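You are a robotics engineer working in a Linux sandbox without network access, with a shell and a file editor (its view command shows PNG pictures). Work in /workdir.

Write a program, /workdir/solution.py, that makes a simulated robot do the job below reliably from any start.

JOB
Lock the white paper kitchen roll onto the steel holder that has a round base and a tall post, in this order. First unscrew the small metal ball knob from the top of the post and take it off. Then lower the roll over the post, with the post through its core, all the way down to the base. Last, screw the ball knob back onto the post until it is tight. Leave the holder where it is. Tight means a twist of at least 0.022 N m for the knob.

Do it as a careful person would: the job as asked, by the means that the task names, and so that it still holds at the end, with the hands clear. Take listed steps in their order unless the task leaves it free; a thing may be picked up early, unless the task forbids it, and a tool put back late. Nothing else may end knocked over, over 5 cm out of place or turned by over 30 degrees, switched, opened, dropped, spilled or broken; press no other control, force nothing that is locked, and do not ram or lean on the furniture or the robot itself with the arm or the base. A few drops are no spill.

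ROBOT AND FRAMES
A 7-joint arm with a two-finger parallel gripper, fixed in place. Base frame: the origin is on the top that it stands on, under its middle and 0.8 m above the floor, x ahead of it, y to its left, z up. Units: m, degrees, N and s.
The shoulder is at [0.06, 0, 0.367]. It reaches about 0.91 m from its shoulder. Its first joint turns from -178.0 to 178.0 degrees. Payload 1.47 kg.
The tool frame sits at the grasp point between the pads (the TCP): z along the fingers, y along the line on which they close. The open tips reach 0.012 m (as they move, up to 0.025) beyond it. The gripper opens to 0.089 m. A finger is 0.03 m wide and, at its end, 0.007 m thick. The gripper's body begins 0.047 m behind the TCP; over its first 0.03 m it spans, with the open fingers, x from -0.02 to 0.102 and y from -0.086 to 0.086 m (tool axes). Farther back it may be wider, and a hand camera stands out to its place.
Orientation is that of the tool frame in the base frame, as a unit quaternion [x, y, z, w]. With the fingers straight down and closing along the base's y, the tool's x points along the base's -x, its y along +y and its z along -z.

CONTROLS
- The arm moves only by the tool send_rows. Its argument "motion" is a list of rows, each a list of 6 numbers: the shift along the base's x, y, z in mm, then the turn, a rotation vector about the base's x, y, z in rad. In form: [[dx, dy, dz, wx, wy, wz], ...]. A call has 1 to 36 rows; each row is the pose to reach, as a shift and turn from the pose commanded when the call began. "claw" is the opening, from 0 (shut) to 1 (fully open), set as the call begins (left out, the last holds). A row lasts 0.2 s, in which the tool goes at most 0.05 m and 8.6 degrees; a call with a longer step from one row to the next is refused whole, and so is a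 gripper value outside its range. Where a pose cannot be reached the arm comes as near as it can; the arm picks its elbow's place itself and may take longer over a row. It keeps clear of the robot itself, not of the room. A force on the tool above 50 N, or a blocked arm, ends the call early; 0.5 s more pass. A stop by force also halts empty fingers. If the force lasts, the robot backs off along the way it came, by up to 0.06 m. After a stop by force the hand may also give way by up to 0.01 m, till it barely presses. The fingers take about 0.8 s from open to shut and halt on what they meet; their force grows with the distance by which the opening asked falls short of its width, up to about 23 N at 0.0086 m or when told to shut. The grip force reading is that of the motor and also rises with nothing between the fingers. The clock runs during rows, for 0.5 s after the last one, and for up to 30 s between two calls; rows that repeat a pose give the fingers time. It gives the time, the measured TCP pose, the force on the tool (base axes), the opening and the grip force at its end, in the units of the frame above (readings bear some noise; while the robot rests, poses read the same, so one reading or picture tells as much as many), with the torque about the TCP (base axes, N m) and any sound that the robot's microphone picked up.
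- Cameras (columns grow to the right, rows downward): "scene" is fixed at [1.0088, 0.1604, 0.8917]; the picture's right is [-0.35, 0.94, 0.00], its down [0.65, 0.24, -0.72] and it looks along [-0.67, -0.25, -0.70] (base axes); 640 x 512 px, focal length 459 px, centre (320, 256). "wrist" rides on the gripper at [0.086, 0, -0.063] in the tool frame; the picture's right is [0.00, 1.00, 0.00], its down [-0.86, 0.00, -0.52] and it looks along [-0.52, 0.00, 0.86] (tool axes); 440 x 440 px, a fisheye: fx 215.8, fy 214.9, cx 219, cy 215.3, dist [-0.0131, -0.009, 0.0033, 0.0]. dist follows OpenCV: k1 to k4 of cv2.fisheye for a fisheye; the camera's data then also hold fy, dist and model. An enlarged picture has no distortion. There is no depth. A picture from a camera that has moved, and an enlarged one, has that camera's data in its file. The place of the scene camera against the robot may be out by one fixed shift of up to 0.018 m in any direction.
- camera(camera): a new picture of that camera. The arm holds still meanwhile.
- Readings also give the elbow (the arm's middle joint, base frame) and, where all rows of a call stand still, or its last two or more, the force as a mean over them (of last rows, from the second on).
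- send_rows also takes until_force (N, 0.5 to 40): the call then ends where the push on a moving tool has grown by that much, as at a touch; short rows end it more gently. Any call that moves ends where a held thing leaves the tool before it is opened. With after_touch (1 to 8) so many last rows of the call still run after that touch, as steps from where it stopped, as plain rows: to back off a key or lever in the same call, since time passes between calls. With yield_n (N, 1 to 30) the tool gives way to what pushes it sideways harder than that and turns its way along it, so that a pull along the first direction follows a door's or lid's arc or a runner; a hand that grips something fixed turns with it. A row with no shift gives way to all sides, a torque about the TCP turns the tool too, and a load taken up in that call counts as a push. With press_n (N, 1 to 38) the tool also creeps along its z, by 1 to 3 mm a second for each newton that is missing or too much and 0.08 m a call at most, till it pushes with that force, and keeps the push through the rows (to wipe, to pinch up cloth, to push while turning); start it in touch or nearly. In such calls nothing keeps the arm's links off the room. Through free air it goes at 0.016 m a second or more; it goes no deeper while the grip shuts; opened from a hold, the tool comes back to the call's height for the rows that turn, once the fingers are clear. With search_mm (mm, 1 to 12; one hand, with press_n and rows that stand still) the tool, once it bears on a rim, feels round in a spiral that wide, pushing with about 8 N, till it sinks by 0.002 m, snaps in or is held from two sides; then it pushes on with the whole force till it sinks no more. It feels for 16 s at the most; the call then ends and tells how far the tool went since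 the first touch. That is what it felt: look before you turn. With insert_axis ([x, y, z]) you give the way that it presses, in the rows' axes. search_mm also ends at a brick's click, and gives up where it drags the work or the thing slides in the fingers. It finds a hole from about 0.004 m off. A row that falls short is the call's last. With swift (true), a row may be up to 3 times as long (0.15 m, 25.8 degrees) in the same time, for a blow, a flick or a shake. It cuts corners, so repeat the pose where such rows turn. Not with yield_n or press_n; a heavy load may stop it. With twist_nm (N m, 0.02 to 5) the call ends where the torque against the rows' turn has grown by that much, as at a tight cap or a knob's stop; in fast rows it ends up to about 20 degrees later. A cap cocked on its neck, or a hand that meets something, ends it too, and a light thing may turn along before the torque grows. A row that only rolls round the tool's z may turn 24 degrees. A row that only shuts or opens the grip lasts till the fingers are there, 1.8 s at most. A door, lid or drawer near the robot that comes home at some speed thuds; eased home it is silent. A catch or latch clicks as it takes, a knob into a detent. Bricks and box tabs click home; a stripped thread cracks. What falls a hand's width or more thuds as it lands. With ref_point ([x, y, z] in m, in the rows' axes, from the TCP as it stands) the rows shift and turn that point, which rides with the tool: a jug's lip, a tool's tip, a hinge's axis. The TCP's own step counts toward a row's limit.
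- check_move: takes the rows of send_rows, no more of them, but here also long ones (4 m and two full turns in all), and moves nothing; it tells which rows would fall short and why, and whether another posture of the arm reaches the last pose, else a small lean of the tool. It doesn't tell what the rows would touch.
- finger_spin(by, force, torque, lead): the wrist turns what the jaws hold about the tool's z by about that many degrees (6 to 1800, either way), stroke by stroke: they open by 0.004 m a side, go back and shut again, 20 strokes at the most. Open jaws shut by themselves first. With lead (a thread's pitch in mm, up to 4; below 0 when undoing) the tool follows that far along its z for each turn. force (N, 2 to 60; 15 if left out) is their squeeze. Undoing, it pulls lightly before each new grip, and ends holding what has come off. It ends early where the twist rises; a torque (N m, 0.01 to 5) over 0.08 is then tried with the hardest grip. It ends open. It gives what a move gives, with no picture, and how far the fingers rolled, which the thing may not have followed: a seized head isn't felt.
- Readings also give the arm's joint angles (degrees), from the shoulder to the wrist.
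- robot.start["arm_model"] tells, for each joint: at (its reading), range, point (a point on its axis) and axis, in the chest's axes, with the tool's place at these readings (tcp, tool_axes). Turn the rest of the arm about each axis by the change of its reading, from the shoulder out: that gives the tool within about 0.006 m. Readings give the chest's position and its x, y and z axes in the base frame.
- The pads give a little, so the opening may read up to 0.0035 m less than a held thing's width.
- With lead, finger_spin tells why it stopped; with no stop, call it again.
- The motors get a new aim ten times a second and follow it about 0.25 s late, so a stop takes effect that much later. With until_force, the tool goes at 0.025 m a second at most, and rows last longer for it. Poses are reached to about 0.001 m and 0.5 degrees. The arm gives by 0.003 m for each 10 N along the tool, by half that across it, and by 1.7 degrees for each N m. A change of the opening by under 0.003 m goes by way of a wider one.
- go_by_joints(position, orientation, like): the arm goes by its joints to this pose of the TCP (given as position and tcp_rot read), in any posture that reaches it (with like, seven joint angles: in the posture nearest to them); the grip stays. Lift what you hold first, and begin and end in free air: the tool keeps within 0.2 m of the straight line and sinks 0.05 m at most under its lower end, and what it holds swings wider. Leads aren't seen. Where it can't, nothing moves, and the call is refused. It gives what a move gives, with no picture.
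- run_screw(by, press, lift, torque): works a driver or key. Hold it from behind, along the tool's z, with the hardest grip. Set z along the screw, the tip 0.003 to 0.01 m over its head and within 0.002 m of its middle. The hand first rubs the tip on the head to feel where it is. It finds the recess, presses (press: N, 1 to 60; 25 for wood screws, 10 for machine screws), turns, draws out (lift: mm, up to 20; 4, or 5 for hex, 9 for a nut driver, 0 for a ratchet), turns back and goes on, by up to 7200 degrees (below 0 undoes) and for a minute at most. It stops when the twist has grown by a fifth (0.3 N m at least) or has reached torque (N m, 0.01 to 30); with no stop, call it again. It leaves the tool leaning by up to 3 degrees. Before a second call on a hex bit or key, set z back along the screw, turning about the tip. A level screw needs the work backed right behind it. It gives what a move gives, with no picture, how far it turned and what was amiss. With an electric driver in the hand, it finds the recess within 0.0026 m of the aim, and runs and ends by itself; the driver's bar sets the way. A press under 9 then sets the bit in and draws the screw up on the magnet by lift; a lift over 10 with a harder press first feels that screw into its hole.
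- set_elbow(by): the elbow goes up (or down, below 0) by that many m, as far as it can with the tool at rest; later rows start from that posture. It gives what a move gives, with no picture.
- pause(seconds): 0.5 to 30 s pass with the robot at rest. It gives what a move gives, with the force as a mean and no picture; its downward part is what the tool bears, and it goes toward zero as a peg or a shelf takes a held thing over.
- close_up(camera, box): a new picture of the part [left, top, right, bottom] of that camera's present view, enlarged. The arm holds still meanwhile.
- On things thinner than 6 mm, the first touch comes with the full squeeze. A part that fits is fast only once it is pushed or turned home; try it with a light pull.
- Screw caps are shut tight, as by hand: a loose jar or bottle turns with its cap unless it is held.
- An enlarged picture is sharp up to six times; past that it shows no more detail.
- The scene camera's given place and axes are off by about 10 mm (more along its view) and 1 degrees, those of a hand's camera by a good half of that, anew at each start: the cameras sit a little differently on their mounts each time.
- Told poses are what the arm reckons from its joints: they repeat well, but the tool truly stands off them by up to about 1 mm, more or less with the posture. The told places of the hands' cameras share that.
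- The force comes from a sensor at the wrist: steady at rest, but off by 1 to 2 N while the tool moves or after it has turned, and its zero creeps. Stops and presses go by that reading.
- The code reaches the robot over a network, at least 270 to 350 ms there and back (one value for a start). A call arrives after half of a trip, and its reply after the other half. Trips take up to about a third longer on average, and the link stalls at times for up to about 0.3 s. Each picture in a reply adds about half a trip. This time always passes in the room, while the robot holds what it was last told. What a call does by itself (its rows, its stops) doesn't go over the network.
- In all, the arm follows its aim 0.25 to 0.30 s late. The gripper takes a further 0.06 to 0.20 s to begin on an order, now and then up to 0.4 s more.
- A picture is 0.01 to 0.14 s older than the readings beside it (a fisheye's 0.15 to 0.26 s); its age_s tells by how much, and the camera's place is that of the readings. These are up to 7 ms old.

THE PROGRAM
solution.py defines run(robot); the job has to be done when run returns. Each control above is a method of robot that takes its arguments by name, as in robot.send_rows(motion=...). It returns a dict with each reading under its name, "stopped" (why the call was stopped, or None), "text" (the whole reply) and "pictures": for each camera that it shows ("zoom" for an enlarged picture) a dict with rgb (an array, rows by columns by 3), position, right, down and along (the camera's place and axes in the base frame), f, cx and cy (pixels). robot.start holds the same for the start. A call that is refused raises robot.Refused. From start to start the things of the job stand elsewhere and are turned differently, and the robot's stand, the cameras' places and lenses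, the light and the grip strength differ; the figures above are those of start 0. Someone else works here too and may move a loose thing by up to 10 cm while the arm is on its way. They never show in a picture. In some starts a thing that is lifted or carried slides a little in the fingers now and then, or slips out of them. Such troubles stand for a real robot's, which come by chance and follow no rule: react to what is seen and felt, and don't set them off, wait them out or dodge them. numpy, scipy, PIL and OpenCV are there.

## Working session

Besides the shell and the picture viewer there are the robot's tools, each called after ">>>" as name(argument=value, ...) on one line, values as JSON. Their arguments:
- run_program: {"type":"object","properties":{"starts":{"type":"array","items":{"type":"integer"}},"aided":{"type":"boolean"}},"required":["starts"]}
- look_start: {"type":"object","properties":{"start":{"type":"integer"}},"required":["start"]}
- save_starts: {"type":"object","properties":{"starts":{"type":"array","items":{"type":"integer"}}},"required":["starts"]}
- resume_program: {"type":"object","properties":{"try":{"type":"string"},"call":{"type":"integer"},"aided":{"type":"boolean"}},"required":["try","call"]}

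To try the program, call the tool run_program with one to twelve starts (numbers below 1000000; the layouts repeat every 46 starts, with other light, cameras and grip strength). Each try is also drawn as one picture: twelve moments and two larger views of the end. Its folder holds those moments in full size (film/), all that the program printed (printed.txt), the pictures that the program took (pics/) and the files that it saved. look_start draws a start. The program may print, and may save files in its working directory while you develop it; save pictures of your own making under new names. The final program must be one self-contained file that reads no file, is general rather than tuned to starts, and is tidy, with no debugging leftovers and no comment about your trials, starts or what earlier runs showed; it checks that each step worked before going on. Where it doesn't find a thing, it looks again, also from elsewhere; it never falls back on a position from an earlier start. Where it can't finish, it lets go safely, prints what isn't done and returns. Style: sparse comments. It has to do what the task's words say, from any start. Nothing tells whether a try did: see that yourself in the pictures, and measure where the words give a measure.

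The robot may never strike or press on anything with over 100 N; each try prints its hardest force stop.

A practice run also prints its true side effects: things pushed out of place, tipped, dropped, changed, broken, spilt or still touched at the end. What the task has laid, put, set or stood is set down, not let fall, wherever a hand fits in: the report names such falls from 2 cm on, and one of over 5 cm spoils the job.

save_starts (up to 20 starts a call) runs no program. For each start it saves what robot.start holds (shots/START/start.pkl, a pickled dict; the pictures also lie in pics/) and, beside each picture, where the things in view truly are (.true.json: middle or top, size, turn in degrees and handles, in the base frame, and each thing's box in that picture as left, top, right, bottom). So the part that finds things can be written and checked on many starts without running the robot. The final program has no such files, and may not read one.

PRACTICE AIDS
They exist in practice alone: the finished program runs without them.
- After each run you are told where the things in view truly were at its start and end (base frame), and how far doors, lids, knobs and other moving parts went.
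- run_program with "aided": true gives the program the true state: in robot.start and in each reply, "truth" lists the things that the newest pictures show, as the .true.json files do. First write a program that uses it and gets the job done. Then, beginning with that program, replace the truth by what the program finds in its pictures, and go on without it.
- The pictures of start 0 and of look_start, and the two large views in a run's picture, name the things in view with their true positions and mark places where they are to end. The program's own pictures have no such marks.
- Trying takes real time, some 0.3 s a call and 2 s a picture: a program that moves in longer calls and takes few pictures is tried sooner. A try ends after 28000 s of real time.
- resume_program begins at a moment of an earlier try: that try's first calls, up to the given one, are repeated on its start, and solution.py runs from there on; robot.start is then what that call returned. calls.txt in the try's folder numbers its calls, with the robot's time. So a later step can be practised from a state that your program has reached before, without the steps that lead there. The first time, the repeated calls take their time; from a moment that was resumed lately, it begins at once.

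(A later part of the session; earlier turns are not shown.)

```bash
cd /workdir && echo == 26; tail -22 runs/048_start26/log.txt | cut -c1-230; echo == 6; awk '/^STEP low/{f=1} f' runs/048_start6/log.txt | grep -v -E "^steely|^shiny|^  File|^    " | cut -c1-330 | sed 's/J \[[^]]*\] //; s/the force on the tool changed by as much a*//' | tail -62 | cut -c1-260
```

```text
== 26
    ~~~~~~~^^^^^^^^^^^^^^^^^^^^^^^^^^^^^^^^^^^^^^^^^^^^^^^^^^^^^^^^^^^^^^^^^^^^^^^^^^^^^^^^
  File "solution.py", line 585, in arc
    return self.send(poses, **options)
           ~~~~~~~~~^^^^^^^^^^^^^^^^^^
  File "solution.py", line 563, in send
    raise NoRoom("the arm did not get where it was sent")
<run_path>.NoRoom: the arm did not get where it was sent

approach 76 -1.8036 0.043
    (np.float64(0.0), array([ 0., -0.,  0.])) [-0.016   0.428   0.0185]
  . 406.2 [-0.0155, 0.428, 0.3297] J [85, -7, 14, 124, 2, 63, -2] F [0.1, -0.2, 0.0] T 0.0 op 0.0324    
pick_out ROLL [0.24, 0.21, 0.21, 0.2] 0.25 [0.1011 0.5235 0.0051]
check every row is in reach
  . 408.5 [-0.0165, 0.4285, 0.3306] J [85, -7, 14, 124, 2, 63, -2] F [0.5, -0.2, 0.1] T 0.0 op 0.0324    
  . 416.6 [-0.0157, 0.428, 0.1531] J [88, 11, 11, 136, -4, 33, 3] F [-0.4, 0.1, -0.5] T 0.0 op 0.0324    
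  . 422.0 [-0.0163, 0.4278, 0.0443] J [91, 29, 7, 134, -11, 17, 8] F [0.7, -0.2, -0.1] T 0.0 op 0.0324    
  . 426.8 [-0.0159, 0.4282, 0.0267] J [93, 32, 6, 134, -12, 14, 10] F [-0.4, 0.1, 0.1] T 0.0 op 0.0324 stopped in row 20: the force on the tool changed by as much    [('stand', [0.01, 0.622, 0.138], 0, -110.0), ('roll', [0.008, 0.
  . 428.1 [-0.0157, 0.4282, 0.0275] J [93, 32, 6, 134, -12, 14, 10] F [-0.4, 0.3, -0.4] T 0.0 op 0.0324    
  . 430.6 [-0.0158, 0.4283, 0.0274] J [93, 32, 6, 134, -12, 14, 10] F [-0.48, 0.05, -0.05] T 0.0 op 0.0496    
  . 431.8 [-0.016, 0.4271, 0.0444] J [92, 29, 7, 135, -12, 16, 9] F [-0.6, 0.1, 0.2] T 0.0 op 0.0496    
  . 435.8 [-0.0163, 0.4286, 0.3304] J [84, -7, 16, 123, 2, 63, -2] F [-0.5, 0.0, -0.2] T 0.0 op 0.0496    
  . 438.0 [-0.0165, 0.4283, 0.4002] J [83, -9, 16, 114, 3, 74, -2] F [-0.6, 0.3, 0.0] T 0.0 op 0.0496    
== 6
STEP lowering the roll over the post
SHIFTED [ 0.1639 -0.2777  0.    ] [ 0.5436 -0.3777  0.    ] [ 0.3709 -0.2612  0.    ]
  . 436.9 [0.5437, -0.3775, 0.4002] F [-0.3, -0.1, -0.9] T -0.01 op 0.0502    
pick_out ROLL [0.76, 0.32, 0.28, 0.26] 0.77 [ 0.4688 -0.4476  0.    ]
  . 439.1 [0.4682, -0.4483, 0.4001] F [0.1, -0.1, -0.3] T 0.0 op 0.0502    
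pick_out ROLL [0.75, 0.19, 0.18, 0.17] 0.75 [ 0.4676 -0.4464  0.    ]
  . 442.4 [0.4451, -0.4198, 0.2781] F [0.1, -0.2, -0.2] T 0.0 op 0.0661    
pick_out ROLL [0.69, 0.08, 0.08, 0.06] 0.7 [ 0.4691 -0.4432  0.0011]
roll err [-0.0002 -0.0006] [ 0.4698 -0.4446  0.    ]
  . 444.4 [0.4469, -0.4198, 0.2781] F [-0.2, 0.2, -0.3] T 0.0 op 0.0661    
  . 447.7 [0.4463, -0.4203, 0.2276] F [0.2, -0.2, -0.1] T 0.01 op 0.0661    
  . 450.4 [0.4463, -0.4204, 0.2286] F [0.11, -0.28, 1.04] T 0.0 op 0.0312    
  . 452.6 [0.4464, -0.4199, 0.2473] F [0.1, -0.5, -1.3] T 0.0 op 0.0312    
  . 455.1 [0.4459, -0.4201, 0.3085] F [0.4, -0.2, -1.5] T 0.0 op 0.0312    
  . 457.8 [0.3475, -0.3912, 0.4022] F [-0.2, -0.5, 2.6] T 0.0 op 0.0 stopped in row 10: the held thing left the tool; the command   [('stand', [0.149, -0.18, 0.138], 0, 63.0), ('roll', [0.426, -0.431, 0.113], 0, -138.0), ('knob', [0.371, -0.261, 0.013], 0, -13
LOST [ 0.3475 -0.3912  0.    ]
  . 460.9 [0.3478, -0.3902, 0.3991] F [0.2, -0.33, -0.23] T 0.0 op 0.0889    
  . 462.1 [0.3481, -0.3915, 0.3999] F [0.2, -0.3, 0.0] T 0.0 op 0.0889    
pick_out ROLL [0.83, 0.23, 0.21, 0.21] 0.85 [ 0.4259 -0.4329  0.0003]
  . 464.4 [0.4256, -0.433, 0.3994] F [0.0, -0.3, 0.2] T 0.0 op 0.0889    
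pick_out ROLL [0.72, 0.26, 0.2, 0.16] 0.72 [ 0.4236 -0.4353 -0.0059]
  . 467.7 [0.4016, -0.4085, 0.2786] F [0.2, -0.6, 0.1] T 0.01 op 0.0661    
pick_out ROLL [0.66, 0.08, 0.07, 0.05] 0.66 [ 0.4263 -0.4321  0.0034]
roll err [ 0.0004 -0.0013] [ 0.4264 -0.4323  0.    ]
  . 469.7 [0.405, -0.4072, 0.2778] F [0.1, -0.2, 0.5] T 0.01 op 0.0661    
  . 471.0 [0.4046, -0.4062, 0.2784] F [0.0, -0.5, 0.1] T 0.0 op 0.0661    
  . 474.3 [0.4039, -0.4062, 0.2278] F [-0.1, 0.3, -0.5] T 0.0 op 0.0661    
  . 477.1 [0.4045, -0.4064, 0.2286] F [0.36, 0.15, 1.3] T 0.0 op 0.0304    
  . 479.0 [0.4038, -0.4061, 0.2475] F [0.1, 0.3, -2.2] T -0.01 op 0.0304    
  . 481.6 [0.4029, -0.4074, 0.308] F [-0.3, 0.1, -2.0] T 0.01 op 0.0304    
  . 486.9 [0.1532, -0.2477, 0.5229] F [0.0, -0.2, -1.9] T 0.0 op 0.03    
held roll 0.716 [0.0053 0.0332 0.226 ] [-0.0147 -0.0022 -0.9999] mid [0.0036 0.033  0.1136] true (array([0.0015, 0.0326, 0.1157]), 1)
measure BASE 0.08 0.06 [ 0.1583 -0.2758  0.0004]
base off [-0.0057  0.0018  0.    ] 0.0773
  . 490.1 [0.1562, -0.2453, 0.5232] F [0.0, -0.1, -1.8] T 0.01 op 0.03    
  . 492.9 [0.0503, -0.2869, 0.5216] F [-0.2, 0.1, -1.8] T 0.01 op 0.03    
pick_out BASE [0.75, 0.41, 0.33, 0.3] 0.78 [ 0.1461 -0.1806  0.0062]
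measure BASE 0.82 0.62 [ 0.1455 -0.1785  0.0003]
base off [-0.0184  0.0993  0.    ] 0.8181
  . 500.6 [0.1741, -0.1617, 0.5094] F [-0.4, 0.4, -2.0] T 0.01 op 0.0293    
  . 505.1 [0.1742, -0.1632, 0.4738] F [0.5, 0.0, -1.5] T -0.01 op 0.0293    
  . 512.1 [0.1735, -0.1628, 0.334] F [0.0, -0.2, -1.4] T 0.0 op 0.0293 stopped in row 30:    [('stand', [0.149, -0.18, 0.138], 0, 63.0), ('roll', [0.144, -0.174, 0.212], 1, 116.0), ('knob', [0.371, -0.261, 0.013], 0, -137.0)]
  . 513.4 [0.1739, -0.1623, 0.3335] F [0.3, 0.3, -1.4] T 0.0 op 0.0293 stopped in row 2:    [('stand', [0.149, -0.18, 0.138], 0, 63.0), ('roll', [0.143, -0.173, 0.211], 2, 116.0), ('knob', [0.371, -0.261, 0.013], 0, -137.0)]
  . 514.8 [0.1743, -0.1625, 0.3333] F [-0.1, -0.1, -1.0] T 0.0 op 0.0293 stopped in row 2:    [('stand', [0.149, -0.18, 0.138], 0, 63.0), ('roll', [0.144, -0.173, 0.211], 2, 116.0), ('knob', [0.371, -0.261, 0.013], 0, -137.0)]
  . 516.4 [0.1745, -0.1625, 0.3331] F [0.3, -0.4, -0.3] T 0.0 op 0.0293 stopped in row 4:    [('stand', [0.149, -0.18, 0.138], 0, 63.0), ('roll', [0.144, -0.173, 0.211], 2, 117.0), ('knob', [0.371, -0.261, 0.013], 0, -137.0)]
left to fall 0.0949
Traceback (most recent call last):
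<run_path>.Trouble: the roll sticks on the post

  . 521.3 [0.1724, -0.1576, 0.5223] F [0.0, 0.3, -1.7] T 0.0 op 0.0293    
  . 523.0 [0.1739, -0.1576, 0.5226] F [0.2, 0.3, -1.8] T 0.0 op 0.0293    
  . 528.4 [0.4504, -0.412, 0.5229] F [0.4, 0.0, -1.6] T 0.01 op 0.0293    
  . 536.5 [0.4503, -0.4115, 0.3439] F [0.3, 0.1, -0.9] T -0.01 op 0.0293    
  . 541.6 [0.4514, -0.4122, 0.2488] F [-0.8, 0.7, 0.4] T 0.0 op 0.0 stopped in row 21: the held thing left the tool; the command   [('stand', [0.149, -0.18, 0.138], 0, 63.0), ('roll', [0.425, -0.431, 0.112], 0, 131.0), ('knob', [0.371, -0.261, 0.013], 0, -137.
```

```bash
cd /workdir; ls; wc -l parts/*.py; ls runs 2>/dev/null | tail -5
```

```text
__pycache__
a.png
build.py
dev.py
ed.py
ex
exp.py
k30.pkl
k35_0.pkl
k35_1.pkl
keep.pkl
knobs.pkl
kp.pkl
kr.pkl
lie1.pkl
lie2.pkl
lie3.pkl
lie4.pkl
lie5.pkl
lie6.pkl
mont.py
mounts.pkl
off.py
old
parts
pics
pr.sh
runs
shots
sm.sh
solution.py
start0
t1.py
t10.py
t10m.py
t11.py
t12.py
t13.py
t14.py
t15.py
t16.py
t17.py
t18.py
t19.py
t2.py
t20.py
t21.py
t22.py
t23.py
t24.py
t25.py
t26.py
t27.py
t28.py
t29.py
t3.py
t30.py
t31.py
t32.py
t33.py
t34.py
t35.py
t36.py
t4.py
t5.py
t6.py
t7.py
t8.py
t9.py
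tab.py
tip.pkl
   43 parts/dev.py
  812 parts/job.py
  328 parts/motion.py
   34 parts/things.py
  346 parts/vision.py
 1563 total
048_start2
048_start26
048_start34
048_start6
048_start94
```

```bash
cd /workdir; sed -n 1,420p parts/job.py
```

```text
def knob_rest(axis):
    """The height of the knob's middle over what it rests on."""
    return KNOB.middle if axis[2] else KNOB.r.max()


def knob_tcp(middle, rest, R):
    """The place of a hand round the knob, with the fingertips just clear of what it rests on."""
    along = R.apply(UP)
    cos, sin = -along[2], np.hypot(*along[:2])
    return middle - along * (0.002 + (KNOB_GRIP - 0.002) * cos + 0.015 * sin - rest) / cos


def tipping(axis, R):
    """The pitch of the hand at which a knob gripped like this would be upright."""
    x, _, z = R.inv().apply(axis)
    return np.degrees(np.arctan2(x + 1e-9, -z))


class Job:
    def __init__(self, robot):
        self.robot = robot
        self.arm = Arm(robot)
        self.eyes = Eyes(self.arm)
        self.views = []
        self.post = self.roll = None
        self.knob = None  # its place while it is off the post
        self.tipped = None  # the hand's pitch that would have the held knob upright, if that is known
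        self.misses = []  # (place, line of the jaws) of grips at the loose knob that failed
        self.fallen = False
        self.landmarks = [HOLDER]  # what shows where the post is
        self.turns = 0.0

    # Finding things

    def roll_twist(self, p):
        return 0 if apart(p, self.arm.hub) < 0.27 else -90

    def hints(self, shape, last):
        """Places worth a look, as (place, span, twist): where it last was, what the scene camera shows, all round."""
        arm = self.arm
        if last is not None:
            yield from ((last, 0.16, self.roll_twist(last)), (last, 0.45, -90), (last, 0.45, 90))
        hub = at(arm.hub, 0)
        found = search(self.eyes.scene(), shape, hub, 0.92, 0.004, blur=1.2, keep=3, gap=0.1,
                       where=lambda p: abs(arm.polar(p)[0]) < 125 and apart(p, hub) > 0.12)
        note("scene", [(round(s, 2), f) for s, f in found])  #dev
        yield from ((foot, 0.16, self.roll_twist(foot)) for score, foot in found if score > 0.33)
        for bearing in sorted(range(-140, 101, 40), key=lambda b: abs(b - arm.polar(arm.p)[0])):
            for radius in (0.33, 0.68):
                yield arm.place(bearing, radius, 0), 0.3, -90

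    def find(self, shape, last=None):
        """Go above the holder or the roll: its place and its axis."""
        name, least = ("roll", 0.55) if shape is ROLL else ("holder", 0.42)
        for hint, span, twist in self.hints(shape, last):
            for _ in range(3):
                with suppress(NoRoom):
                    self.arm.travel(hint, twist)
                self.views.append(self.eyes.look())
                score, foot = self.eyes.pick_out(self.eyes.view, shape, at(hint, 0), span, depth=0.015)
                place, axis = at(foot, 0), UP
                if shape is ROLL and score < least:
                    score, place, axis = max((score, place, axis), self.eyes.fallen_roll(hint, span), key=first)
                if score < 0.8 * least:
                    break
                if score > least and apart(place, hint) < 0.08:
                    return place, axis
                if apart(place, hint) < 0.03:
                    twist = 0 if twist else -90
                hint, span = at(place, 0), 0.08
        raise Trouble(f"the {name} was not found")

    def calibrate(self):
        """See the post from three sides: that gives its place and how the hand's camera really sits."""
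        arm, eyes = self.arm, self.eyes
        p = arm.above(self.post, HOVER)
        arm.arc(p, arm.hand(p, -90))
        sightings = []
        for turn in (0, 90, 90):
            if turn:
                arm.roll(turn)
            self.views.append(eyes.look())
            score, foot = eyes.pick_out(eyes.view, HOLDER, self.post, 0.03, depth=0.015)
            if score < 0.33:
                return False
            foot, axis, _ = fit([eyes.view], HOLDER, foot, tilt=1)
            for shape, z, depth, doubt in ((KNOB, SEAT, 0.012, 0.0012), (BASE, 0.0, 0.02, 0.005)):
                score, seen, view = eyes.measure(shape, foot + z * axis, 0.006, depth)
                if score > 0.4:
                    sightings.append((view, seen, z + shape.middle, doubt))
        if len(sightings) < 5:
            return False
        mount, post, worst = solve_mount(sightings, self.post)
        note("mount", mount, "post", post, "worst", worst, "err", truth_gap("stand", post))  #dev
        if worst > 4:
            return False
        eyes.mount, self.post = mount, post
        for view in self.views:
            view.aim(mount)
        return True

    def survey(self):
        arm = self.arm
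        arm.jaws(JAWS)
        for _ in range(4):
            self.post = self.find(HOLDER, self.post)[0]
            if self.calibrate():
                break
        else:
            raise Trouble("the holder could not be measured")
        self.roll = self.find(ROLL)[0]
        bearing, radius = arm.polar(self.post)
        for more in (0.15, 0.3, -0.15):
            if self.parking(size=0.06):
                break
            arm.travel(arm.place(bearing, radius + more, 0), 90)
            self.views.append(self.eyes.look())
            arm.roll(-180)
            self.views.append(self.eyes.look())

    def over_post(self, twist):
        """Hover over the post, following it if it has been moved. Gives the height of the knob if that is on it."""
        arm, eyes = self.arm, self.eyes
        for attempt, landmark in enumerate(np.repeat([None] + 2 * self.landmarks, 2)):
            if landmark and attempt % 2 == 0:
                self.post = at(self.find(landmark, self.post)[0], 0)
            p = at(self.post, HOVER)
            if apart(arm.p, p) > 0.05:
                arm.travel(p, twist)
            arm.arc(p, arm.hand(p, twist + 60 * (attempt % 2)), jaws=None if arm.holding else JAWS)
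            eyes.look()
            span, least = 0.016 if attempt else 0.008, 0.58 if attempt < 3 else 0.45
            knob = stud = (0.0,)
            if not arm.holding:
                knob = eyes.measure(KNOB, at(self.post, SEAT + 0.004), span, 0.01)
            if knob[0] < 0.6:
                stud = eyes.measure(STUD, self.post, span, 0.003)
            if knob[0] > max(stud[0], least):
                height = knob[1][2] - KNOB.middle
                height = SEAT if height < SEAT + 0.003 else height
                seen = at(slide(knob[2], knob[1], height + KNOB.middle), 0)
                note("on post", height, seen - self.post, truth_gap("stand", seen))  #dev
                if apart(seen, self.post) > 0.0012:
                    self.post = seen
                return height
            if stud[0] > least:
                note("stud off", at(slide(stud[2], stud[1], STUD.middle), 0) - self.post, truth_gap("stand", slide(stud[2], stud[1], STUD.middle)))  #dev
                self.post = at(slide(stud[2], stud[1], STUD.middle), 0)
                return None
        raise Trouble("the top of the post was not seen")

    # Going down among the things

    def pillars(self, girth=0.006):
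        post = [(self.post, girth, STUD_TOP)]
        return post if self.fallen else post + [(self.roll, ROLL_RADIUS, ROLL_HEIGHT + BASE_TOP)]

    def bare_spots(self, size, shun):
        """(cost, place) with so much bare table round it, and away from the (place, distance) in shun."""
        points, room = bare_table(self.views)
        radius = apart(points, self.arm.hub)
        margin = np.min([room - size, radius - 0.24, 0.68 - radius] + [apart(points, p) - d for p, d in shun], 0)
        cost = 0.8 * apart(points, self.post) - 20 * np.minimum(margin, 0.07)
        spots = []
        while len(spots) < 16 and (margin > 0).any():
            best = np.argmin(np.where(margin > 0, cost, np.inf))
            spots.append((cost[best], points[best]))
            margin[apart(points, points[best]) < 0.04] = -1
        return spots

    def approach(self, plans):
        """Go to the first point of the cheapest (cost, R, way) that the hand fits along; gives R and the way."""
        arm, eyes = self.arm, self.eyes

        def room(R, way):
            return arm.gap(way, R, self.pillars()[:1 if way[-1][2] > ROLL_HEIGHT else 2])

        plans = [(cost, R, [arm.above(way[0], TRAVEL if self.fallen else HOVER)] + way)
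                 for cost, R, way in plans if all(arm.reaches(p, R) for p in way)]
        for _ in range(24):
            gaps = [room(R, way) for _, R, way in plans]
            if max(gaps, default=0) <= 0:
                break
            costs = np.interp(gaps, (0, 1e-4, 0.012, 0.03), (1e3, 1.7, 0.3, 0)) + [plan[0] for plan in plans]
            note("approach", len(plans), min(costs), gaps[np.argmin(costs)])  #dev
            _, R, way = plans.pop(np.argmin(costs))
            note("   ", arm.split(way[0], R), way[-1])  #dev
            arm.travel(way[0], np.clip(arm.split(way[0], R)[0], -170, 170))
            if not self.fallen:
                score, foot = eyes.pick_out(eyes.look(), ROLL, self.roll, 0.13)
                self.roll = at(foot, 0) if score > 0.5 else self.roll
            if room(R, way) > 0 and arm.can_go([(p, R) for p in way]):
                arm.line(way[0], R, spin=3.0)
                arm.trail = [(way[0], R), (way[1], R)]
                if not arm.feel(way[1], R, force=5):
                    return R, way[1:]
            plans = [(cost + 0.5 * ((other * R.inv()).magnitude() < 0.45), other, rest) for cost, other, rest in plans]
        raise NoRoom("there is no room for the hand")

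    # The knob

    def close_on_knob(self, p, R):
        arm = self.arm
        arm.line(p - R.apply([0, 0, 0.04]), R, step=0.015, hold=4, jaws=0.05)
        if not arm.feel(p, R, step=0.004, force=4):
            arm.settle(p, R)
        elif np.linalg.norm(p - arm.p) < 0.007:
            arm.line(arm.p + 0.001 * UP)
        else:
            return False
        return arm.grip("knob", 0.021, 0.037)

    def unscrew(self, height):
        arm = self.arm
        if not self.close_on_knob(at(self.post, height + KNOB_GRIP), arm.hand(self.post, 0)):
            return False
        arm.holding = None
        for force in (15, 15, 15, 15, 15, 25, 40):
            reply = self.robot.finger_spin(by=-1800, lead=-THREAD_MM, force=force)
            if self.landmarks == [HOLDER]:
                self.turns += abs(reply["fingers rolled"])
            if "come off" in arm.read(reply):
                break
        else:
            raise Trouble("the knob does not come off")
        note("turns", self.turns)  #dev
        self.knob = self.post = at(arm.p, 0)
        if self.landmarks == [HOLDER]:
            self.landmarks = [BARE_HOLDER, HOLDER]
        if not arm.grip("knob", 0.026, 0.037):
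            return False
        if arm.feel(arm.p + 0.012 * UP, step=0.002):
            arm.release(0.05)
            return False
        return True

    def resting(self, middle, axis, doubt):
        """The knob's middle, put right if it is about as high as the table, the base or the roll would have it."""
        level = BASE_TOP if apart(middle, self.post) < 0.071 else 0.0
        z = knob_rest(axis) + level + ROLL_HEIGHT * (middle[2] > 0.2)
        return slide(self.eyes.view, middle, z) if abs(middle[2] - z) < doubt else middle

    def knob_hints(self):
        """Where the knob was last, then ever wider round it, then all that again from another side."""
        last = at(self.knob, 0)
        hints = [last, *(last + 0.19 * compass(6))]
        if apart(last, self.roll) < 0.12:
            hints.insert(1, at(self.roll, ROLL_HEIGHT))
        if apart(last, self.post) < 0.3:
            hints += list(self.post + 0.1 * compass(3))
        for side in (0, 180):
            for hint in hints + list(last + 0.4 * compass(12)):
                bearing, radius = self.arm.polar(hint)
                if -160 < bearing < 115 and 0.1 + 0.002 * max(bearing - 40, 0) < radius < 0.92:
                    yield hint, np.clip(wrap(self.arm.facing(hint, hint - self.post) + side), -120, 120)

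    def credible(self, score, middle):
        """The farther from where the knob was last, the better a sighting has to be."""
        return score > np.interp(apart(middle, self.knob), (0.12, 0.3), (0.38, 0.54))

    def knob_sightings(self):
        """Look round for the knob; gives (middle, axis) of what looks like it."""
        arm, eyes = self.arm, self.eyes
        for hint, twist in self.knob_hints():
            with suppress(NoRoom):
                arm.travel(hint, twist)
            stud = unit(at(self.post, STUD_TOP) - eyes.look().eye)
            balls = [p for p in eyes.shiny_balls(hint, 0.045 if hint[2] else 0.15)
                     if np.linalg.norm(unit(p - eyes.view.eye) - stud) > 0.03]
            seen = sorted((eyes.knob_pose(p, 0.007) for p in balls[:4]), key=first, reverse=True)
            yield from [(self.resting(middle, axis, 0.1 - 0.4 * hint[2]), axis)
                        for score, middle, axis in seen if self.credible(score, middle)]

    def missed(self, place):
        return [jaw_line for there, jaw_line in self.misses if apart(there, place) < 0.01]

    def knob_grips(self, middle, axis):
        """Plans to grip a loose knob; those cost least that soonest have it square in the fingers."""
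        arm = self.arm
        twists = list(range(-150, 151, 30))
        if not axis[2]:
            twists += [wrap(arm.facing(middle, axis) + turn) for turn in (0, 90, 180, 270)]
        plans = []
        for twist in np.clip(twists, -170, 170):
            for pitch in (0, -12, PITCHES[0], 20, 35):
                R = arm.hand(middle, twist, pitch)
                tipped = tipping(axis, R)
                cost = (1.2 * (abs(tipped) > 3) + abs(tipped - np.clip(tipped, *PITCHES)) / 60
                        + 3 * abs(R.inv().apply(axis)[1]) + abs(pitch) / 200 + abs(twist) / 1000
                        + 4 * sum(R.inv().apply(jaw_line)[1] ** 2 for jaw_line in self.missed(middle)))
                p = knob_tcp(middle, knob_rest(axis), R)
                plans.append((cost, R, [p - R.apply([0, 0, 0.06]), p]))
        return plans

    def drag_clear(self):
        """A finger rests on something beside the knob: feel where, pinch the knob's top and draw it away."""
        arm = self.arm
        level = arm.p
        arm.line(level + 0.002 * UP)
        free = arm.torque
        arm.line(level - 0.002 * UP)
        away = unit(np.cross(arm.torque - free, UP))
        note("drag", away, arm.torque - free, level, true_pose("knob"))  #dev
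        arm.line(level + 0.003 * UP)
        arm.jaws(0)
        arm.line(arm.p + 0.0015 * UP)
        with suppress(NoRoom):
            arm.feel(arm.p + 0.025 * away, step=0.003, force=6)
        arm.release(0.05)
        arm.trail[-1] = (arm.p + 0.05 * UP, arm.R)
        self.knob = at(arm.p, 0)

    def grip_sighting(self, middle, axis):
        """Check a sighting from nearby, and grip the knob or at least draw it clear; tells whether either was done."""
        for looks in range(7):
            R, _ = self.approach(self.knob_grips(middle, axis))
            self.eyes.look()
            score, seen, seen_axis = self.eyes.knob_pose(middle, 0.012)
            if not self.credible(score, seen):
                break
            sure = seen_axis @ axis > 0.95
            seen = self.resting(seen, seen_axis, 0.005 * sure)
            note("knob err", seen - TRUTH["knob"]["centre"] if TRUTH else "", sure)  #dev
            confirmed = np.linalg.norm(seen - middle) < 0.012 and (looks or sure and score > 0.5)
            middle, axis = seen, seen_axis
            if confirmed:
                p = knob_tcp(middle, knob_rest(axis) if sure else KNOB.middle, R)
                if self.close_on_knob(p, R):
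                    self.knob, self.tipped = at(middle, 0), tipping(axis, R) if sure else None
                    return True
                if self.missed(middle) and sure and score > 0.6 and 0.004 < self.arm.p[2] - p[2] < 0.024:
                    self.drag_clear()
                    return True
                self.misses.append((middle, R.apply([0, 1, 0])))
        return False

    def take_knob(self):
        """Grip the knob, on the post or off it."""
        if self.knob is None or apart(self.knob, self.post) < 0.06:
            height = self.over_post(0)
            if height is not None:
                self.tipped = 0.0
                return self.unscrew(height)
            self.knob = self.post if self.knob is None else self.knob
        for middle, axis in self.knob_sightings():
            with suppress(NoRoom):
                if self.grip_sighting(middle, axis):
                    return bool(self.arm.holding)
        raise Trouble("the knob was not found or could not be gripped")

    def with_knob(self, use):
        """Get the knob square into the fingers, however it lies, and use it."""
        for _ in range(40):
            try:
                if self.take_knob():
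                    if self.tipped is None or abs(self.tipped) > 3:
                        self.turn_knob_up()
                    elif use():
                        return
            except Lost as lost:
                print(f"Looking for the knob: {lost}.")
                note("LOST", lost.place)  #dev
                self.knob = lost.place
            except NoRoom:
                if self.arm.holding:
                    raise
            self.arm.rise()
        raise Trouble("the knob could not be handled")

    def parking(self, pitch=0, size=0.04, also=()):
        """Plans to stand the knob on bare table, where the upright hand still fits once the roll is on."""
        def poses(spot, pitch):
            for twist in (0, -45, 45, -90, 90) if pitch < 25 else (-90, 90, -60, 60, -120, 120):
                R = self.arm.hand(spot, twist, pitch)
                p = knob_tcp(at(spot, KNOB.middle), KNOB.middle, R)
                way = [p + 0.018 * UP, p - 0.008 * UP]
                if self.arm.reaches(p, R):
                    yield self.arm.gap(way, R, self.pillars(girth=0.06)), twist, R, way

        plans = []
        for cost, spot in [*self.bare_spots(size, [(self.post, 0.13), (self.roll, 0.13)]), *also]:
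            upright = max((gap for gap, *_ in poses(spot, 0)), default=0)
            plans += [(cost - 20 * min(gap, upright, 0.04) + abs(twist) / 1000, R, way)
                      for gap, twist, R, way in poses(spot, pitch) if min(gap, upright) > 0.005]
        return plans

    def stand_knob(self, p, R):
        """Go down toward p, and let go of the knob if it touches the table."""
        arm = self.arm
        if not arm.feel(p, R, step=0.001) or arm.p[2] > p[2] + 0.02:
            return False
        arm.line(arm.p + 0.0007 * UP)
        arm.release(0.05)
        self.knob = at(arm.p + R.apply([0, 0, 0.014]), 0)
        return True

    def short_cut(self, R, way):
        """Whether the hand, down at the table, can go straight over to a way nearby and later rise from it."""
        arm = self.arm
        if not arm.trail or arm.p[2] > 0.06 or apart(way[0], arm.p) > 0.15:
            return False
        (start, turned), over = arm.trail[-1], way[0] + 0.05 * UP
        turn = (R * turned.inv()).as_rotvec()
        poses = [(start + t * (over - start), Rot.from_rotvec(t * turn) * turned) for t in np.linspace(0, 1, 9)]
        poses += [(p, R) for p in np.linspace(way[1], arm.above(over, HOVER), 9)]
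        return (abs(arm.split(over, R)[0] - arm.twist) < 125
                and all(arm.gap([p, p], R, self.pillars()) > 0.01 for p, R in poses) and arm.can_go(poses))

    def park(self, pitch=0, also=()):
        arm = self.arm
        for _, R, way in sorted(self.parking(pitch, also=also), key=first):
            if self.short_cut(R, way):
                note("turn in place", pitch, arm.p, way[1], arm.twist, arm.split(way[1], R)[0])  #dev
                arm.line(*arm.trail[-1])
                if not arm.feel(way[0] + 0.05 * UP, R, force=5):
                    arm.trail = [(arm.above(arm.p, HOVER), R), (arm.p, R)]
                    if not arm.feel(way[0], R, force=5) and self.stand_knob(way[1], R):
                        return
```

```bash
cd /workdir; sed -n 420,812p parts/job.py
```

```text
                        return
                break
        plans = self.parking(pitch)
        while True:
            R, way = self.approach(plans)
            if self.stand_knob(way[1], R):
                return
            plans = [plan for plan in plans if apart(plan[2][1], way[1]) > 0.03]

    def turn_knob_up(self):
        """Set a tipped knob down nearer to upright, on a bare spot or where it lay flat on the table."""
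        flat = self.tipped is not None and self.arm.p[2] < 0.034 and not self.missed(self.knob)
        self.park(np.clip(self.tipped or 0, *PITCHES), also=[(0, self.knob)] if flat else [])

    def put_aside(self):
        """Stand the knob on the table, unless it already stands there out of the way."""
        arm = self.arm
        if arm.p[2] < 0.06 and min(apart(arm.p, self.post), apart(arm.p, self.roll)) > 0.16:
            arm.release(0.05)
        else:
            self.park()
        arm.rise()
        return True

    def held_knob(self):
        """The knob's foot in the tool's axes."""
        arm = self.arm
        score, middle, _ = self.eyes.measure(KNOB, arm.p + arm.R.apply([0, 0, KNOB_GRIP + 0.003]), 0.008, 0.008)
        held = arm.R.inv().apply(middle - KNOB.middle * UP - arm.p)
        note("held knob", held, "true", truth_tool("knob", arm, -0.0125))  #dev
        return held * [1, 0, 1] if score > 0.35 else np.array([0, 0, KNOB_GRIP])

    def seat_knob(self):
        """Set the knob on the stud and give it its first turn; it has to sink onto the stud for that."""
        arm = self.arm
        for twist in (-45, -90, 0):
            self.over_post(twist)
            held = self.held_knob()
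            R = arm.hand(self.post, arm.twist)
            aim = self.post - R.apply(held)
            arm.settle(aim + (STUD_TOP + 0.006) * UP, R)
            if arm.feel(aim + (SEAT + 0.002) * UP, R, step=0.0008, force=2.5):
                note("touched at", arm.p[2] - held[2])  #dev
                if arm.p[2] - held[2] > STUD_TOP - 0.0025:
                    arm.send([(arm.p, arm.R)] * 3, press_n=5, search_mm=4)
                    note("touched after search at", arm.p[2] - held[2])  #dev
                if arm.p[2] - held[2] < STUD_TOP - 0.0025:
                    arm.roll(120, arm.p + arm.R.apply(held), spin=8)
                    arm.release(0.05)
                    self.knob = None
                    return True
            arm.line(at(arm.p, HOVER), step=0.01)
        return False

    def tighten(self):
        """Spin the knob most of the way down, then turn slowly so that the holder is not dragged round."""
        arm = self.arm
        arm.holding = None
        left = min(self.turns, 2400) - 550
        while left > 30:
            reply = self.robot.finger_spin(by=min(left, 1800), lead=THREAD_MM, torque=0.05)
            left -= max(abs(reply["fingers rolled"]), 100)
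            if arm.read(reply):
                break
        for _ in range(16):
            arm.release(0.042)
            arm.roll(-60 - arm.twist)
            arm.settle(at(self.post, SEAT + KNOB_GRIP + 0.0008), arm.hand(self.post, -60))
            if not arm.grip("knob", 0.026, 0.037):
                break
            stop = None
            while arm.twist < 60 and arm.roll(70 - arm.twist, spin=3.6, twist_nm=0.07):
                note("twist stop", arm.twist)  #dev
                if stop is not None and arm.twist - stop < 15:
                    arm.release(0.05)
                    return True
                stop = arm.twist
        arm.release(0.05)
        return False

    def screw_on(self):
        arm = self.arm
        if not self.seat_knob():
            self.park()
            return False
        arm.line(at(arm.p, HOVER), step=0.01)
        height = self.over_post(0)
        if height is None or not self.close_on_knob(at(self.post, height + KNOB_GRIP), arm.hand(self.post, 0)):
            return False
        tight = self.tighten()
        arm.line(at(arm.p, HOVER), step=0.01)
        return tight and self.over_post(0) == SEAT

    # The roll

    def wall_grip(self, foot):
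        """The pose that pinches the roll's wall, one finger in the core; the hand leans if it is far."""
        arm = self.arm
        for twist in (self.roll_twist(foot), -90, 0, 90, -45, 45, -135, 135):
            upright = arm.hand(foot, twist)
            for lean in range(46):
                sine = np.sin(np.radians(lean))
                p = foot + ROLL_HEIGHT * UP - upright.apply(WALL_GRIP + [0, 0.002 + 0.01 * sine, -0.02 * sine])
                R = arm.leaning(foot, lean) * upright
                way = [p - R.apply([0, 0, 0.05]), p]
                if all(arm.reaches(q, R) for q in way):
                    if arm.gap(way, R, self.pillars()[:1]) > 0.002:
                        return p, R
                    break
        raise Trouble("the roll is out of reach")

    def pick_roll(self):
        arm, eyes = self.arm, self.eyes
        p, R = self.wall_grip(self.roll)
        arm.arc(p - R.apply([0, 0, 0.05]), R, jaws=0.066)
        score, foot = eyes.pick_out(eyes.look(), ROLL, self.roll, 0.02)
        if score < 0.5:
            return False
        level = BASE_TOP if apart(foot, self.post) < 0.08 else 0.0
        foot = at(fit([eyes.view], ROLL, at(foot, level), shift=(0.01, 0.01, 0.001))[0], level)
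        self.roll = at(foot, 0)
        note("roll err", truth_gap("roll", foot), foot)  #dev
        p, R = self.wall_grip(foot)
        back = R.apply([0, 0, -0.05])
        arm.settle(p + back, R)
        gripped = not arm.feel(p, R, force=4) and arm.grip("roll", 0.022, 0.04)
        arm.line(arm.p + (0.4 if gripped else 1) * back, step=0.005)
        return gripped

    def roll_pose(self, foot, twist, held):
        """The pose that has the held roll's foot there, as upright as the arm's reach allows."""
        offset, axis = held
        R = self.arm.hand(foot, twist)
        upright = lean_to(UP, R.apply(axis)) * R
        for lean in np.arange(0, 50, 0.5):
            R = self.arm.leaning(foot, lean) * upright
            if self.arm.reaches(foot - R.apply(offset), R):
                break
        return foot - R.apply(offset), R

    def carry_roll(self, goal, held):
        """Bring the roll's foot to goal, high enough to clear the post before it gets near."""
        arm = self.arm
        start = arm.p + arm.R.apply(held[0])
        start[2] = max(start[2], 0.08)
        twist = arm.split(start, arm.R)[0]
        arm.arc(*self.roll_pose(start, twist, held), step=0.015, spin=2.5)
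        a = np.r_[arm.polar(start), twist]
        d = np.r_[arm.polar(goal), self.roll_twist(self.post)] - a
        way = np.hypot(np.radians(d[0]) * max(a[1], a[1] + d[1]), d[1])
        climb = goal[2] - start[2]
        ramp = np.clip(way - 0.11, 0, 0.25)
        steep = np.hypot(ramp, climb) + 1e-6
        length = steep + way - ramp
        poses = []
        for t in eased(max(length / 0.022, length / (way + 1e-3) * max(abs(d[0]), abs(d[0] - d[2])) / 6)):
            up = min(t * length / steep, 1)
            c = a + d * (up * ramp + max(t * length - steep, 0)) / (way + 1e-9)
            poses.append(self.roll_pose(arm.place(c[0], c[1], start[2] + up * climb), c[2], held))
        arm.send(poses)

    def held_roll(self, held):
        """The roll's foot and axis in the tool's axes. The grip presses it oval, and it may hang askew."""
        arm = self.arm
        view = self.eyes.view.squeezed(arm.p + arm.R.apply([0, -0.007, 0]), [1.02, 0.85, 1])
        fits = []
        for askew in (0, -7, 7, -14, 14, -21, 21):
            R = arm.R * Rot.from_euler("y", askew, degrees=True)
            fits += [fit([view], HELD_ROLL, arm.p + R.apply(HANGING[0] + [0, 0, slid]), R.apply(HANGING[1]),
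                         shift=[0.005] * 3, tilt=2, reach=14) for slid in (-0.006, 0, 0.006, 0.012)]
        foot, axis, share = max(fits, key=lambda one: one[2])
        note("held roll", share, arm.R.inv().apply(foot - arm.p), arm.R.inv().apply(axis), "mid", arm.R.inv().apply(foot + 0.1125 * axis - arm.p), "true", truth_tool("roll", arm, 0))  #dev
        return (arm.R.inv().apply(foot - arm.p), arm.R.inv().apply(axis)) if share > 0.35 else held

    def follow_holder(self, held):
        """Check the post's place by its base; if that does not bear it out, draw the roll aside and look again."""
        arm, eyes = self.arm, self.eyes
        for aside in (None, [-0.12, 0, 0], [-0.12, 0.1, 0], [-0.12, -0.1, 0]):
            foot = self.post
            if aside:
                with suppress(NoRoom):
                    self.carry_roll(at(self.post + arm.R.apply(aside), STUD_TOP + 0.02), held)
                eyes.look()
                foot = eyes.pick_out(eyes.close_up(self.post, 0.2), BASE, self.post, 0.12)[1]
            score, middle, view = eyes.measure(BASE, at(foot, 0), 0.006, 0.0)
            seen = at(slide(view, middle, BASE.middle), 0)
            note("base off", seen - self.post, score)  #dev
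            if score > 0.4 and apart(seen, self.post) < 0.004:
                return
            if score > 0.55 and aside:
                self.post = seen
                return
        raise Trouble("the holder is no longer to be seen")

    def lower_roll(self):
        arm = self.arm
        held = HANGING
        clear = STUD_TOP + 0.02

        def pose(z):
            return self.roll_pose(at(aim, z), self.roll_twist(self.post), held)

        def down(top, bottom, step):
            return [pose(z) for z in np.linspace(top, bottom, int((top - bottom) / step) + 2)[1:]]

        self.carry_roll(at(self.post, clear), held)
        for nudge in ((0, 0), (0, 0), (1, 0), (-1, 0), (0, 1), (0, -1)):
            self.eyes.look()
            held = self.held_roll(held)
            self.follow_holder(held)
            aim = self.post + arm.R.apply(np.r_[nudge, 0]) * [0.005, 0.005, 0]
            arm.arc(*pose(STUD_TOP + 0.008), step=0.015, spin=3)
            if not arm.send(down(STUD_TOP + 0.008, SEAT - 0.015, 0.002), until_force=3):
                break
            note("blocked at entry")  #dev
            arm.line(*pose(clear), step=0.01)
        else:
            raise Trouble("the roll's core did not go over the post")
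        self.landmarks = [ROLL, BARE_HOLDER]
        arm.send(down(SEAT - 0.015, 0.10, 0.005), until_force=4)

        # Make way for the post beside the finger in the core, then go on till the roll or the hand meets the holder.
        aside = arm.R.apply([0, -1, 0]) * [1, 1, 0]
        aim = self.post + 0.0045 * aside
        arm.feel(*pose(0.085), force=4)
        arm.feel(*pose(0.04), force=4)
        arm.feel(*pose(BASE_TOP - 0.004), step=0.0012)
        left = (arm.p + arm.R.apply(held[0]))[2] - BASE_TOP
        note("left to fall", left)  #dev
        if left > 0.04:
            raise Trouble("the roll sticks on the post")
        arm.line(arm.p + 0.001 * UP)
        arm.holding = None
        arm.line(arm.p + 0.003 * aside, step=0.001, hold=4, jaws=arm.opening + 0.008)
        arm.line(at(arm.p, HOVER), step=0.008)
        self.roll = self.post

    def roll_is_on(self):
        """Whether the roll stands on the base with the post in its core."""
        eyes = self.eyes
        self.over_post(self.roll_twist(self.post))
        score, foot = eyes.pick_out(eyes.view, ROLL, at(self.post, BASE_TOP), 0.02)
        foot = fit([eyes.view], ROLL, foot)[0]
        note("roll on?", score, foot - self.post)  #dev
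        return score > 0.45 and apart(foot, self.post) < 0.017 and abs(foot[2] - BASE_TOP) < 0.008

    def end_grip(self, middle, out, yaw, corner):
        """The hand's orientation and way to pinch the wall at the fallen roll's end that faces out.

        Where the hand cannot lie flat enough for a finger to enter the core, only that finger's corner goes in.
        """
        arm = self.arm
        pitch, depth, height = (45, 0.015, 0.001) if corner else (70, 0.03, 0.01)
        end = middle + ROLL.middle * out
        R = arm.hand(end, wrap(arm.facing(end, -out) + yaw), min(pitch - np.degrees(np.arcsin(out[2])), 74))
        depth += 0.02 * max(R.inv().apply(-out)[1], 0)
        p = end - depth * out + height * UP - R.apply([0.015, 0.036, 0.021])
        return R, [p + (depth + 0.015) * unit(out - R.apply(UP)), p]

    def pick_fallen_roll(self, middle, axis, tried):
        """Pinch the wall at one end and raise that end; tells whether the roll then hangs from the fingers."""
        arm, eyes = self.arm, self.eyes
        choices = [(out, yaw, corner) for out in (axis, -axis) for yaw in (0, -10, 10, -20, 20) for corner in (0, 1)]
        plans = []
        for out, yaw, corner in choices:
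            R, way = self.end_grip(middle, out, yaw, corner)
            failures = sum((R * old.inv()).magnitude() < 0.3 for old in tried)
            plans.append((abs(yaw) / 12 + 2.5 * corner + 2 * failures + abs(arm.split(middle, R)[0]) / 200, R, way))
        R, _ = self.approach(plans)
        tried.append(R)
        out, yaw, corner = next(choice for choice, plan in zip(choices, plans) if plan[1] is R)
        arm.jaws(0.066)
        view = eyes.look()
        foot = snap(view, ROLL, middle - ROLL.middle * out, out, 0.015, 0.01)[1]
        score, middle, out = refine(view, ROLL, foot, out, shift=[0.006] * 3, tilt=4, reach=6)
        note("fallen near", score, middle, out, "yaw", yaw, "corner", corner, true_pose("roll"))  #dev
        if score < 0.5:
            return False
        R, way = self.end_grip(middle, out, yaw, corner)
        arm.settle(way[0], R)
        arm.feel(way[1], R, step=0.003, force=4)
        self.roll = at(middle + 0.5 * ROLL.middle * out, 0)
        poses = self.rearing(middle, out) if corner else self.hoisting()
        if np.linalg.norm(way[1] - arm.p) > 0.006 or not (arm.can_go(poses) and arm.grip("roll", 0.02, 0.056)):
            arm.line(way[0], R, step=0.006)
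            return False
        held = (R.inv().apply(middle - ROLL.middle * out - arm.p), R.inv().apply(out))
        arm.trail, self.fallen = [], False
        arm.send(poses)
        if corner:
            self.stand_roll(held, [at(middle + along * out, 0) for along in (0.05, 0.09, 0, 0.13, -0.05, -0.1)])
        return not corner

    def hoisting(self):
        """Poses that lift the fallen roll by its end, the hand turning with it, till it hangs."""
        arm = self.arm
        p, R = self.roll_pose(at(self.roll, 0.08), np.clip(arm.split(arm.p, arm.R)[0], -170, 170), HANGING)
        turn = (R * arm.R.inv()).as_rotvec()
        return [(arm.p + (p - arm.p) * [t * t, t * t, t],
                 Rot.from_rotvec(turn * max(1 - np.arccos(min(t, 1)) / np.linalg.norm(turn), 0.2 * t)) * arm.R)
                for t in np.sin(np.array(eased(30)) * np.pi / 2)]

    def rearing(self, middle, out):
        """Poses that rear the fallen roll up on its other end, then lift it just clear of the table."""
        arm = self.arm
        rim = at(middle - ROLL.middle * out, 0)
        turns = [Rot.from_rotvec(t * np.radians(55) * unit(np.cross(out, UP))) for t in eased(20)]
        poses = [(rim + turn.apply(arm.p - rim), turn * arm.R) for turn in turns]
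        p, R = poses[-1]
        return poses + [(p + t * (0.25 - p[2]) * UP, R) for t in eased(5)]

    def stand_roll(self, held, spots):
        """Stand the roll on the first of these spots where the hand has room, and let go."""
        arm = self.arm
        twist = np.copysign(90, arm.twist)

        def faults(spot):
            p, R = self.roll_pose(spot, twist, held)
            return ((R.apply(held[1])[2] < 0.99) + (apart(spot, self.post) < 0.13)
                    + (arm.gap([p, p + 0.05 * UP], R, self.pillars()[:1]) < 0.01))

        self.roll = min(spots, key=faults)
        note("stand at", self.roll, faults(self.roll), true_pose("roll"))  #dev
        arm.arc(*self.roll_pose(at(self.roll, 0.025), twist, held), step=0.01, spin=3.5)
        self.eyes.look(); note("raised", true_pose("roll"))  #dev
        arm.feel(arm.p - 0.035 * UP, step=0.0015)
        arm.release(0.066)
        arm.line(arm.p + 0.05 * unit(UP - arm.R.apply(UP)), step=0.005)

    def put_roll_on(self):
        tried = []
        for _ in range(24):
            try:
                place, axis = self.find(ROLL, self.roll)
                self.roll, self.fallen = at(place, 0), axis[2] < 0.7
                if self.fallen:
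                    held = self.pick_fallen_roll(place, axis, tried)
                else:
                    held = apart(place, self.post) > 0.025 and self.pick_roll()
                if held:
                    self.lower_roll()
                if not self.fallen and apart(self.roll, self.post) < 0.025 and self.roll_is_on():
                    self.landmarks = [ROLL]
                    return
            except Lost as lost:
                print(f"Looking for the roll: {lost}.")
                note("LOST", lost.place)  #dev
                self.roll = lost.place
            except NoRoom:
                if self.arm.holding:
                    raise
            self.arm.rise()
        raise Trouble("the roll did not get onto the post")

    def let_go(self):
        """Set down what is still held, and take the hand away."""
        arm = self.arm
        if arm.holding == "knob":
            try:
                self.park()
            except NoRoom:
                self.seat_knob()
        elif arm.holding:
            foot = arm.p + arm.R.apply(HANGING[0])
            arm.line(*self.roll_pose(at(foot, STUD_TOP + 0.02), arm.split(foot, arm.R)[0], HANGING), step=0.01)
            self.carry_roll(at(self.roll, STUD_TOP + 0.02), HANGING)
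            arm.feel(*self.roll_pose(at(self.roll, -0.003), self.roll_twist(self.post), HANGING))
            arm.release(0.045)
        arm.rise()


def run(robot):
    note_start(robot)  #dev
    job = Job(robot)
    steps = [(job.survey, "finding the holder and the roll"),
             (lambda: job.with_knob(job.put_aside), "taking the knob off"),
             (job.put_roll_on, "lowering the roll over the post"),
             (lambda: job.with_knob(job.screw_on), "screwing the knob back on tight")]
    steps = dev_resume(job, steps)  #dev
    for done, (step, _) in enumerate(steps):
        try:
            dev_step(job, _)  #dev
            step()
        except (Trouble, robot.Refused) as why:
            note_trace()  #dev
            print(f"Not done: {'; '.join(name for _, name in steps[done:])} ({why}).")
            break
    else:
        print("Done: the roll is on the holder and the knob is tight.")
    try:
        job.let_go()
    except (Trouble, robot.Refused) as why:
        print(f"The hand could not be taken clear ({why}).")
```

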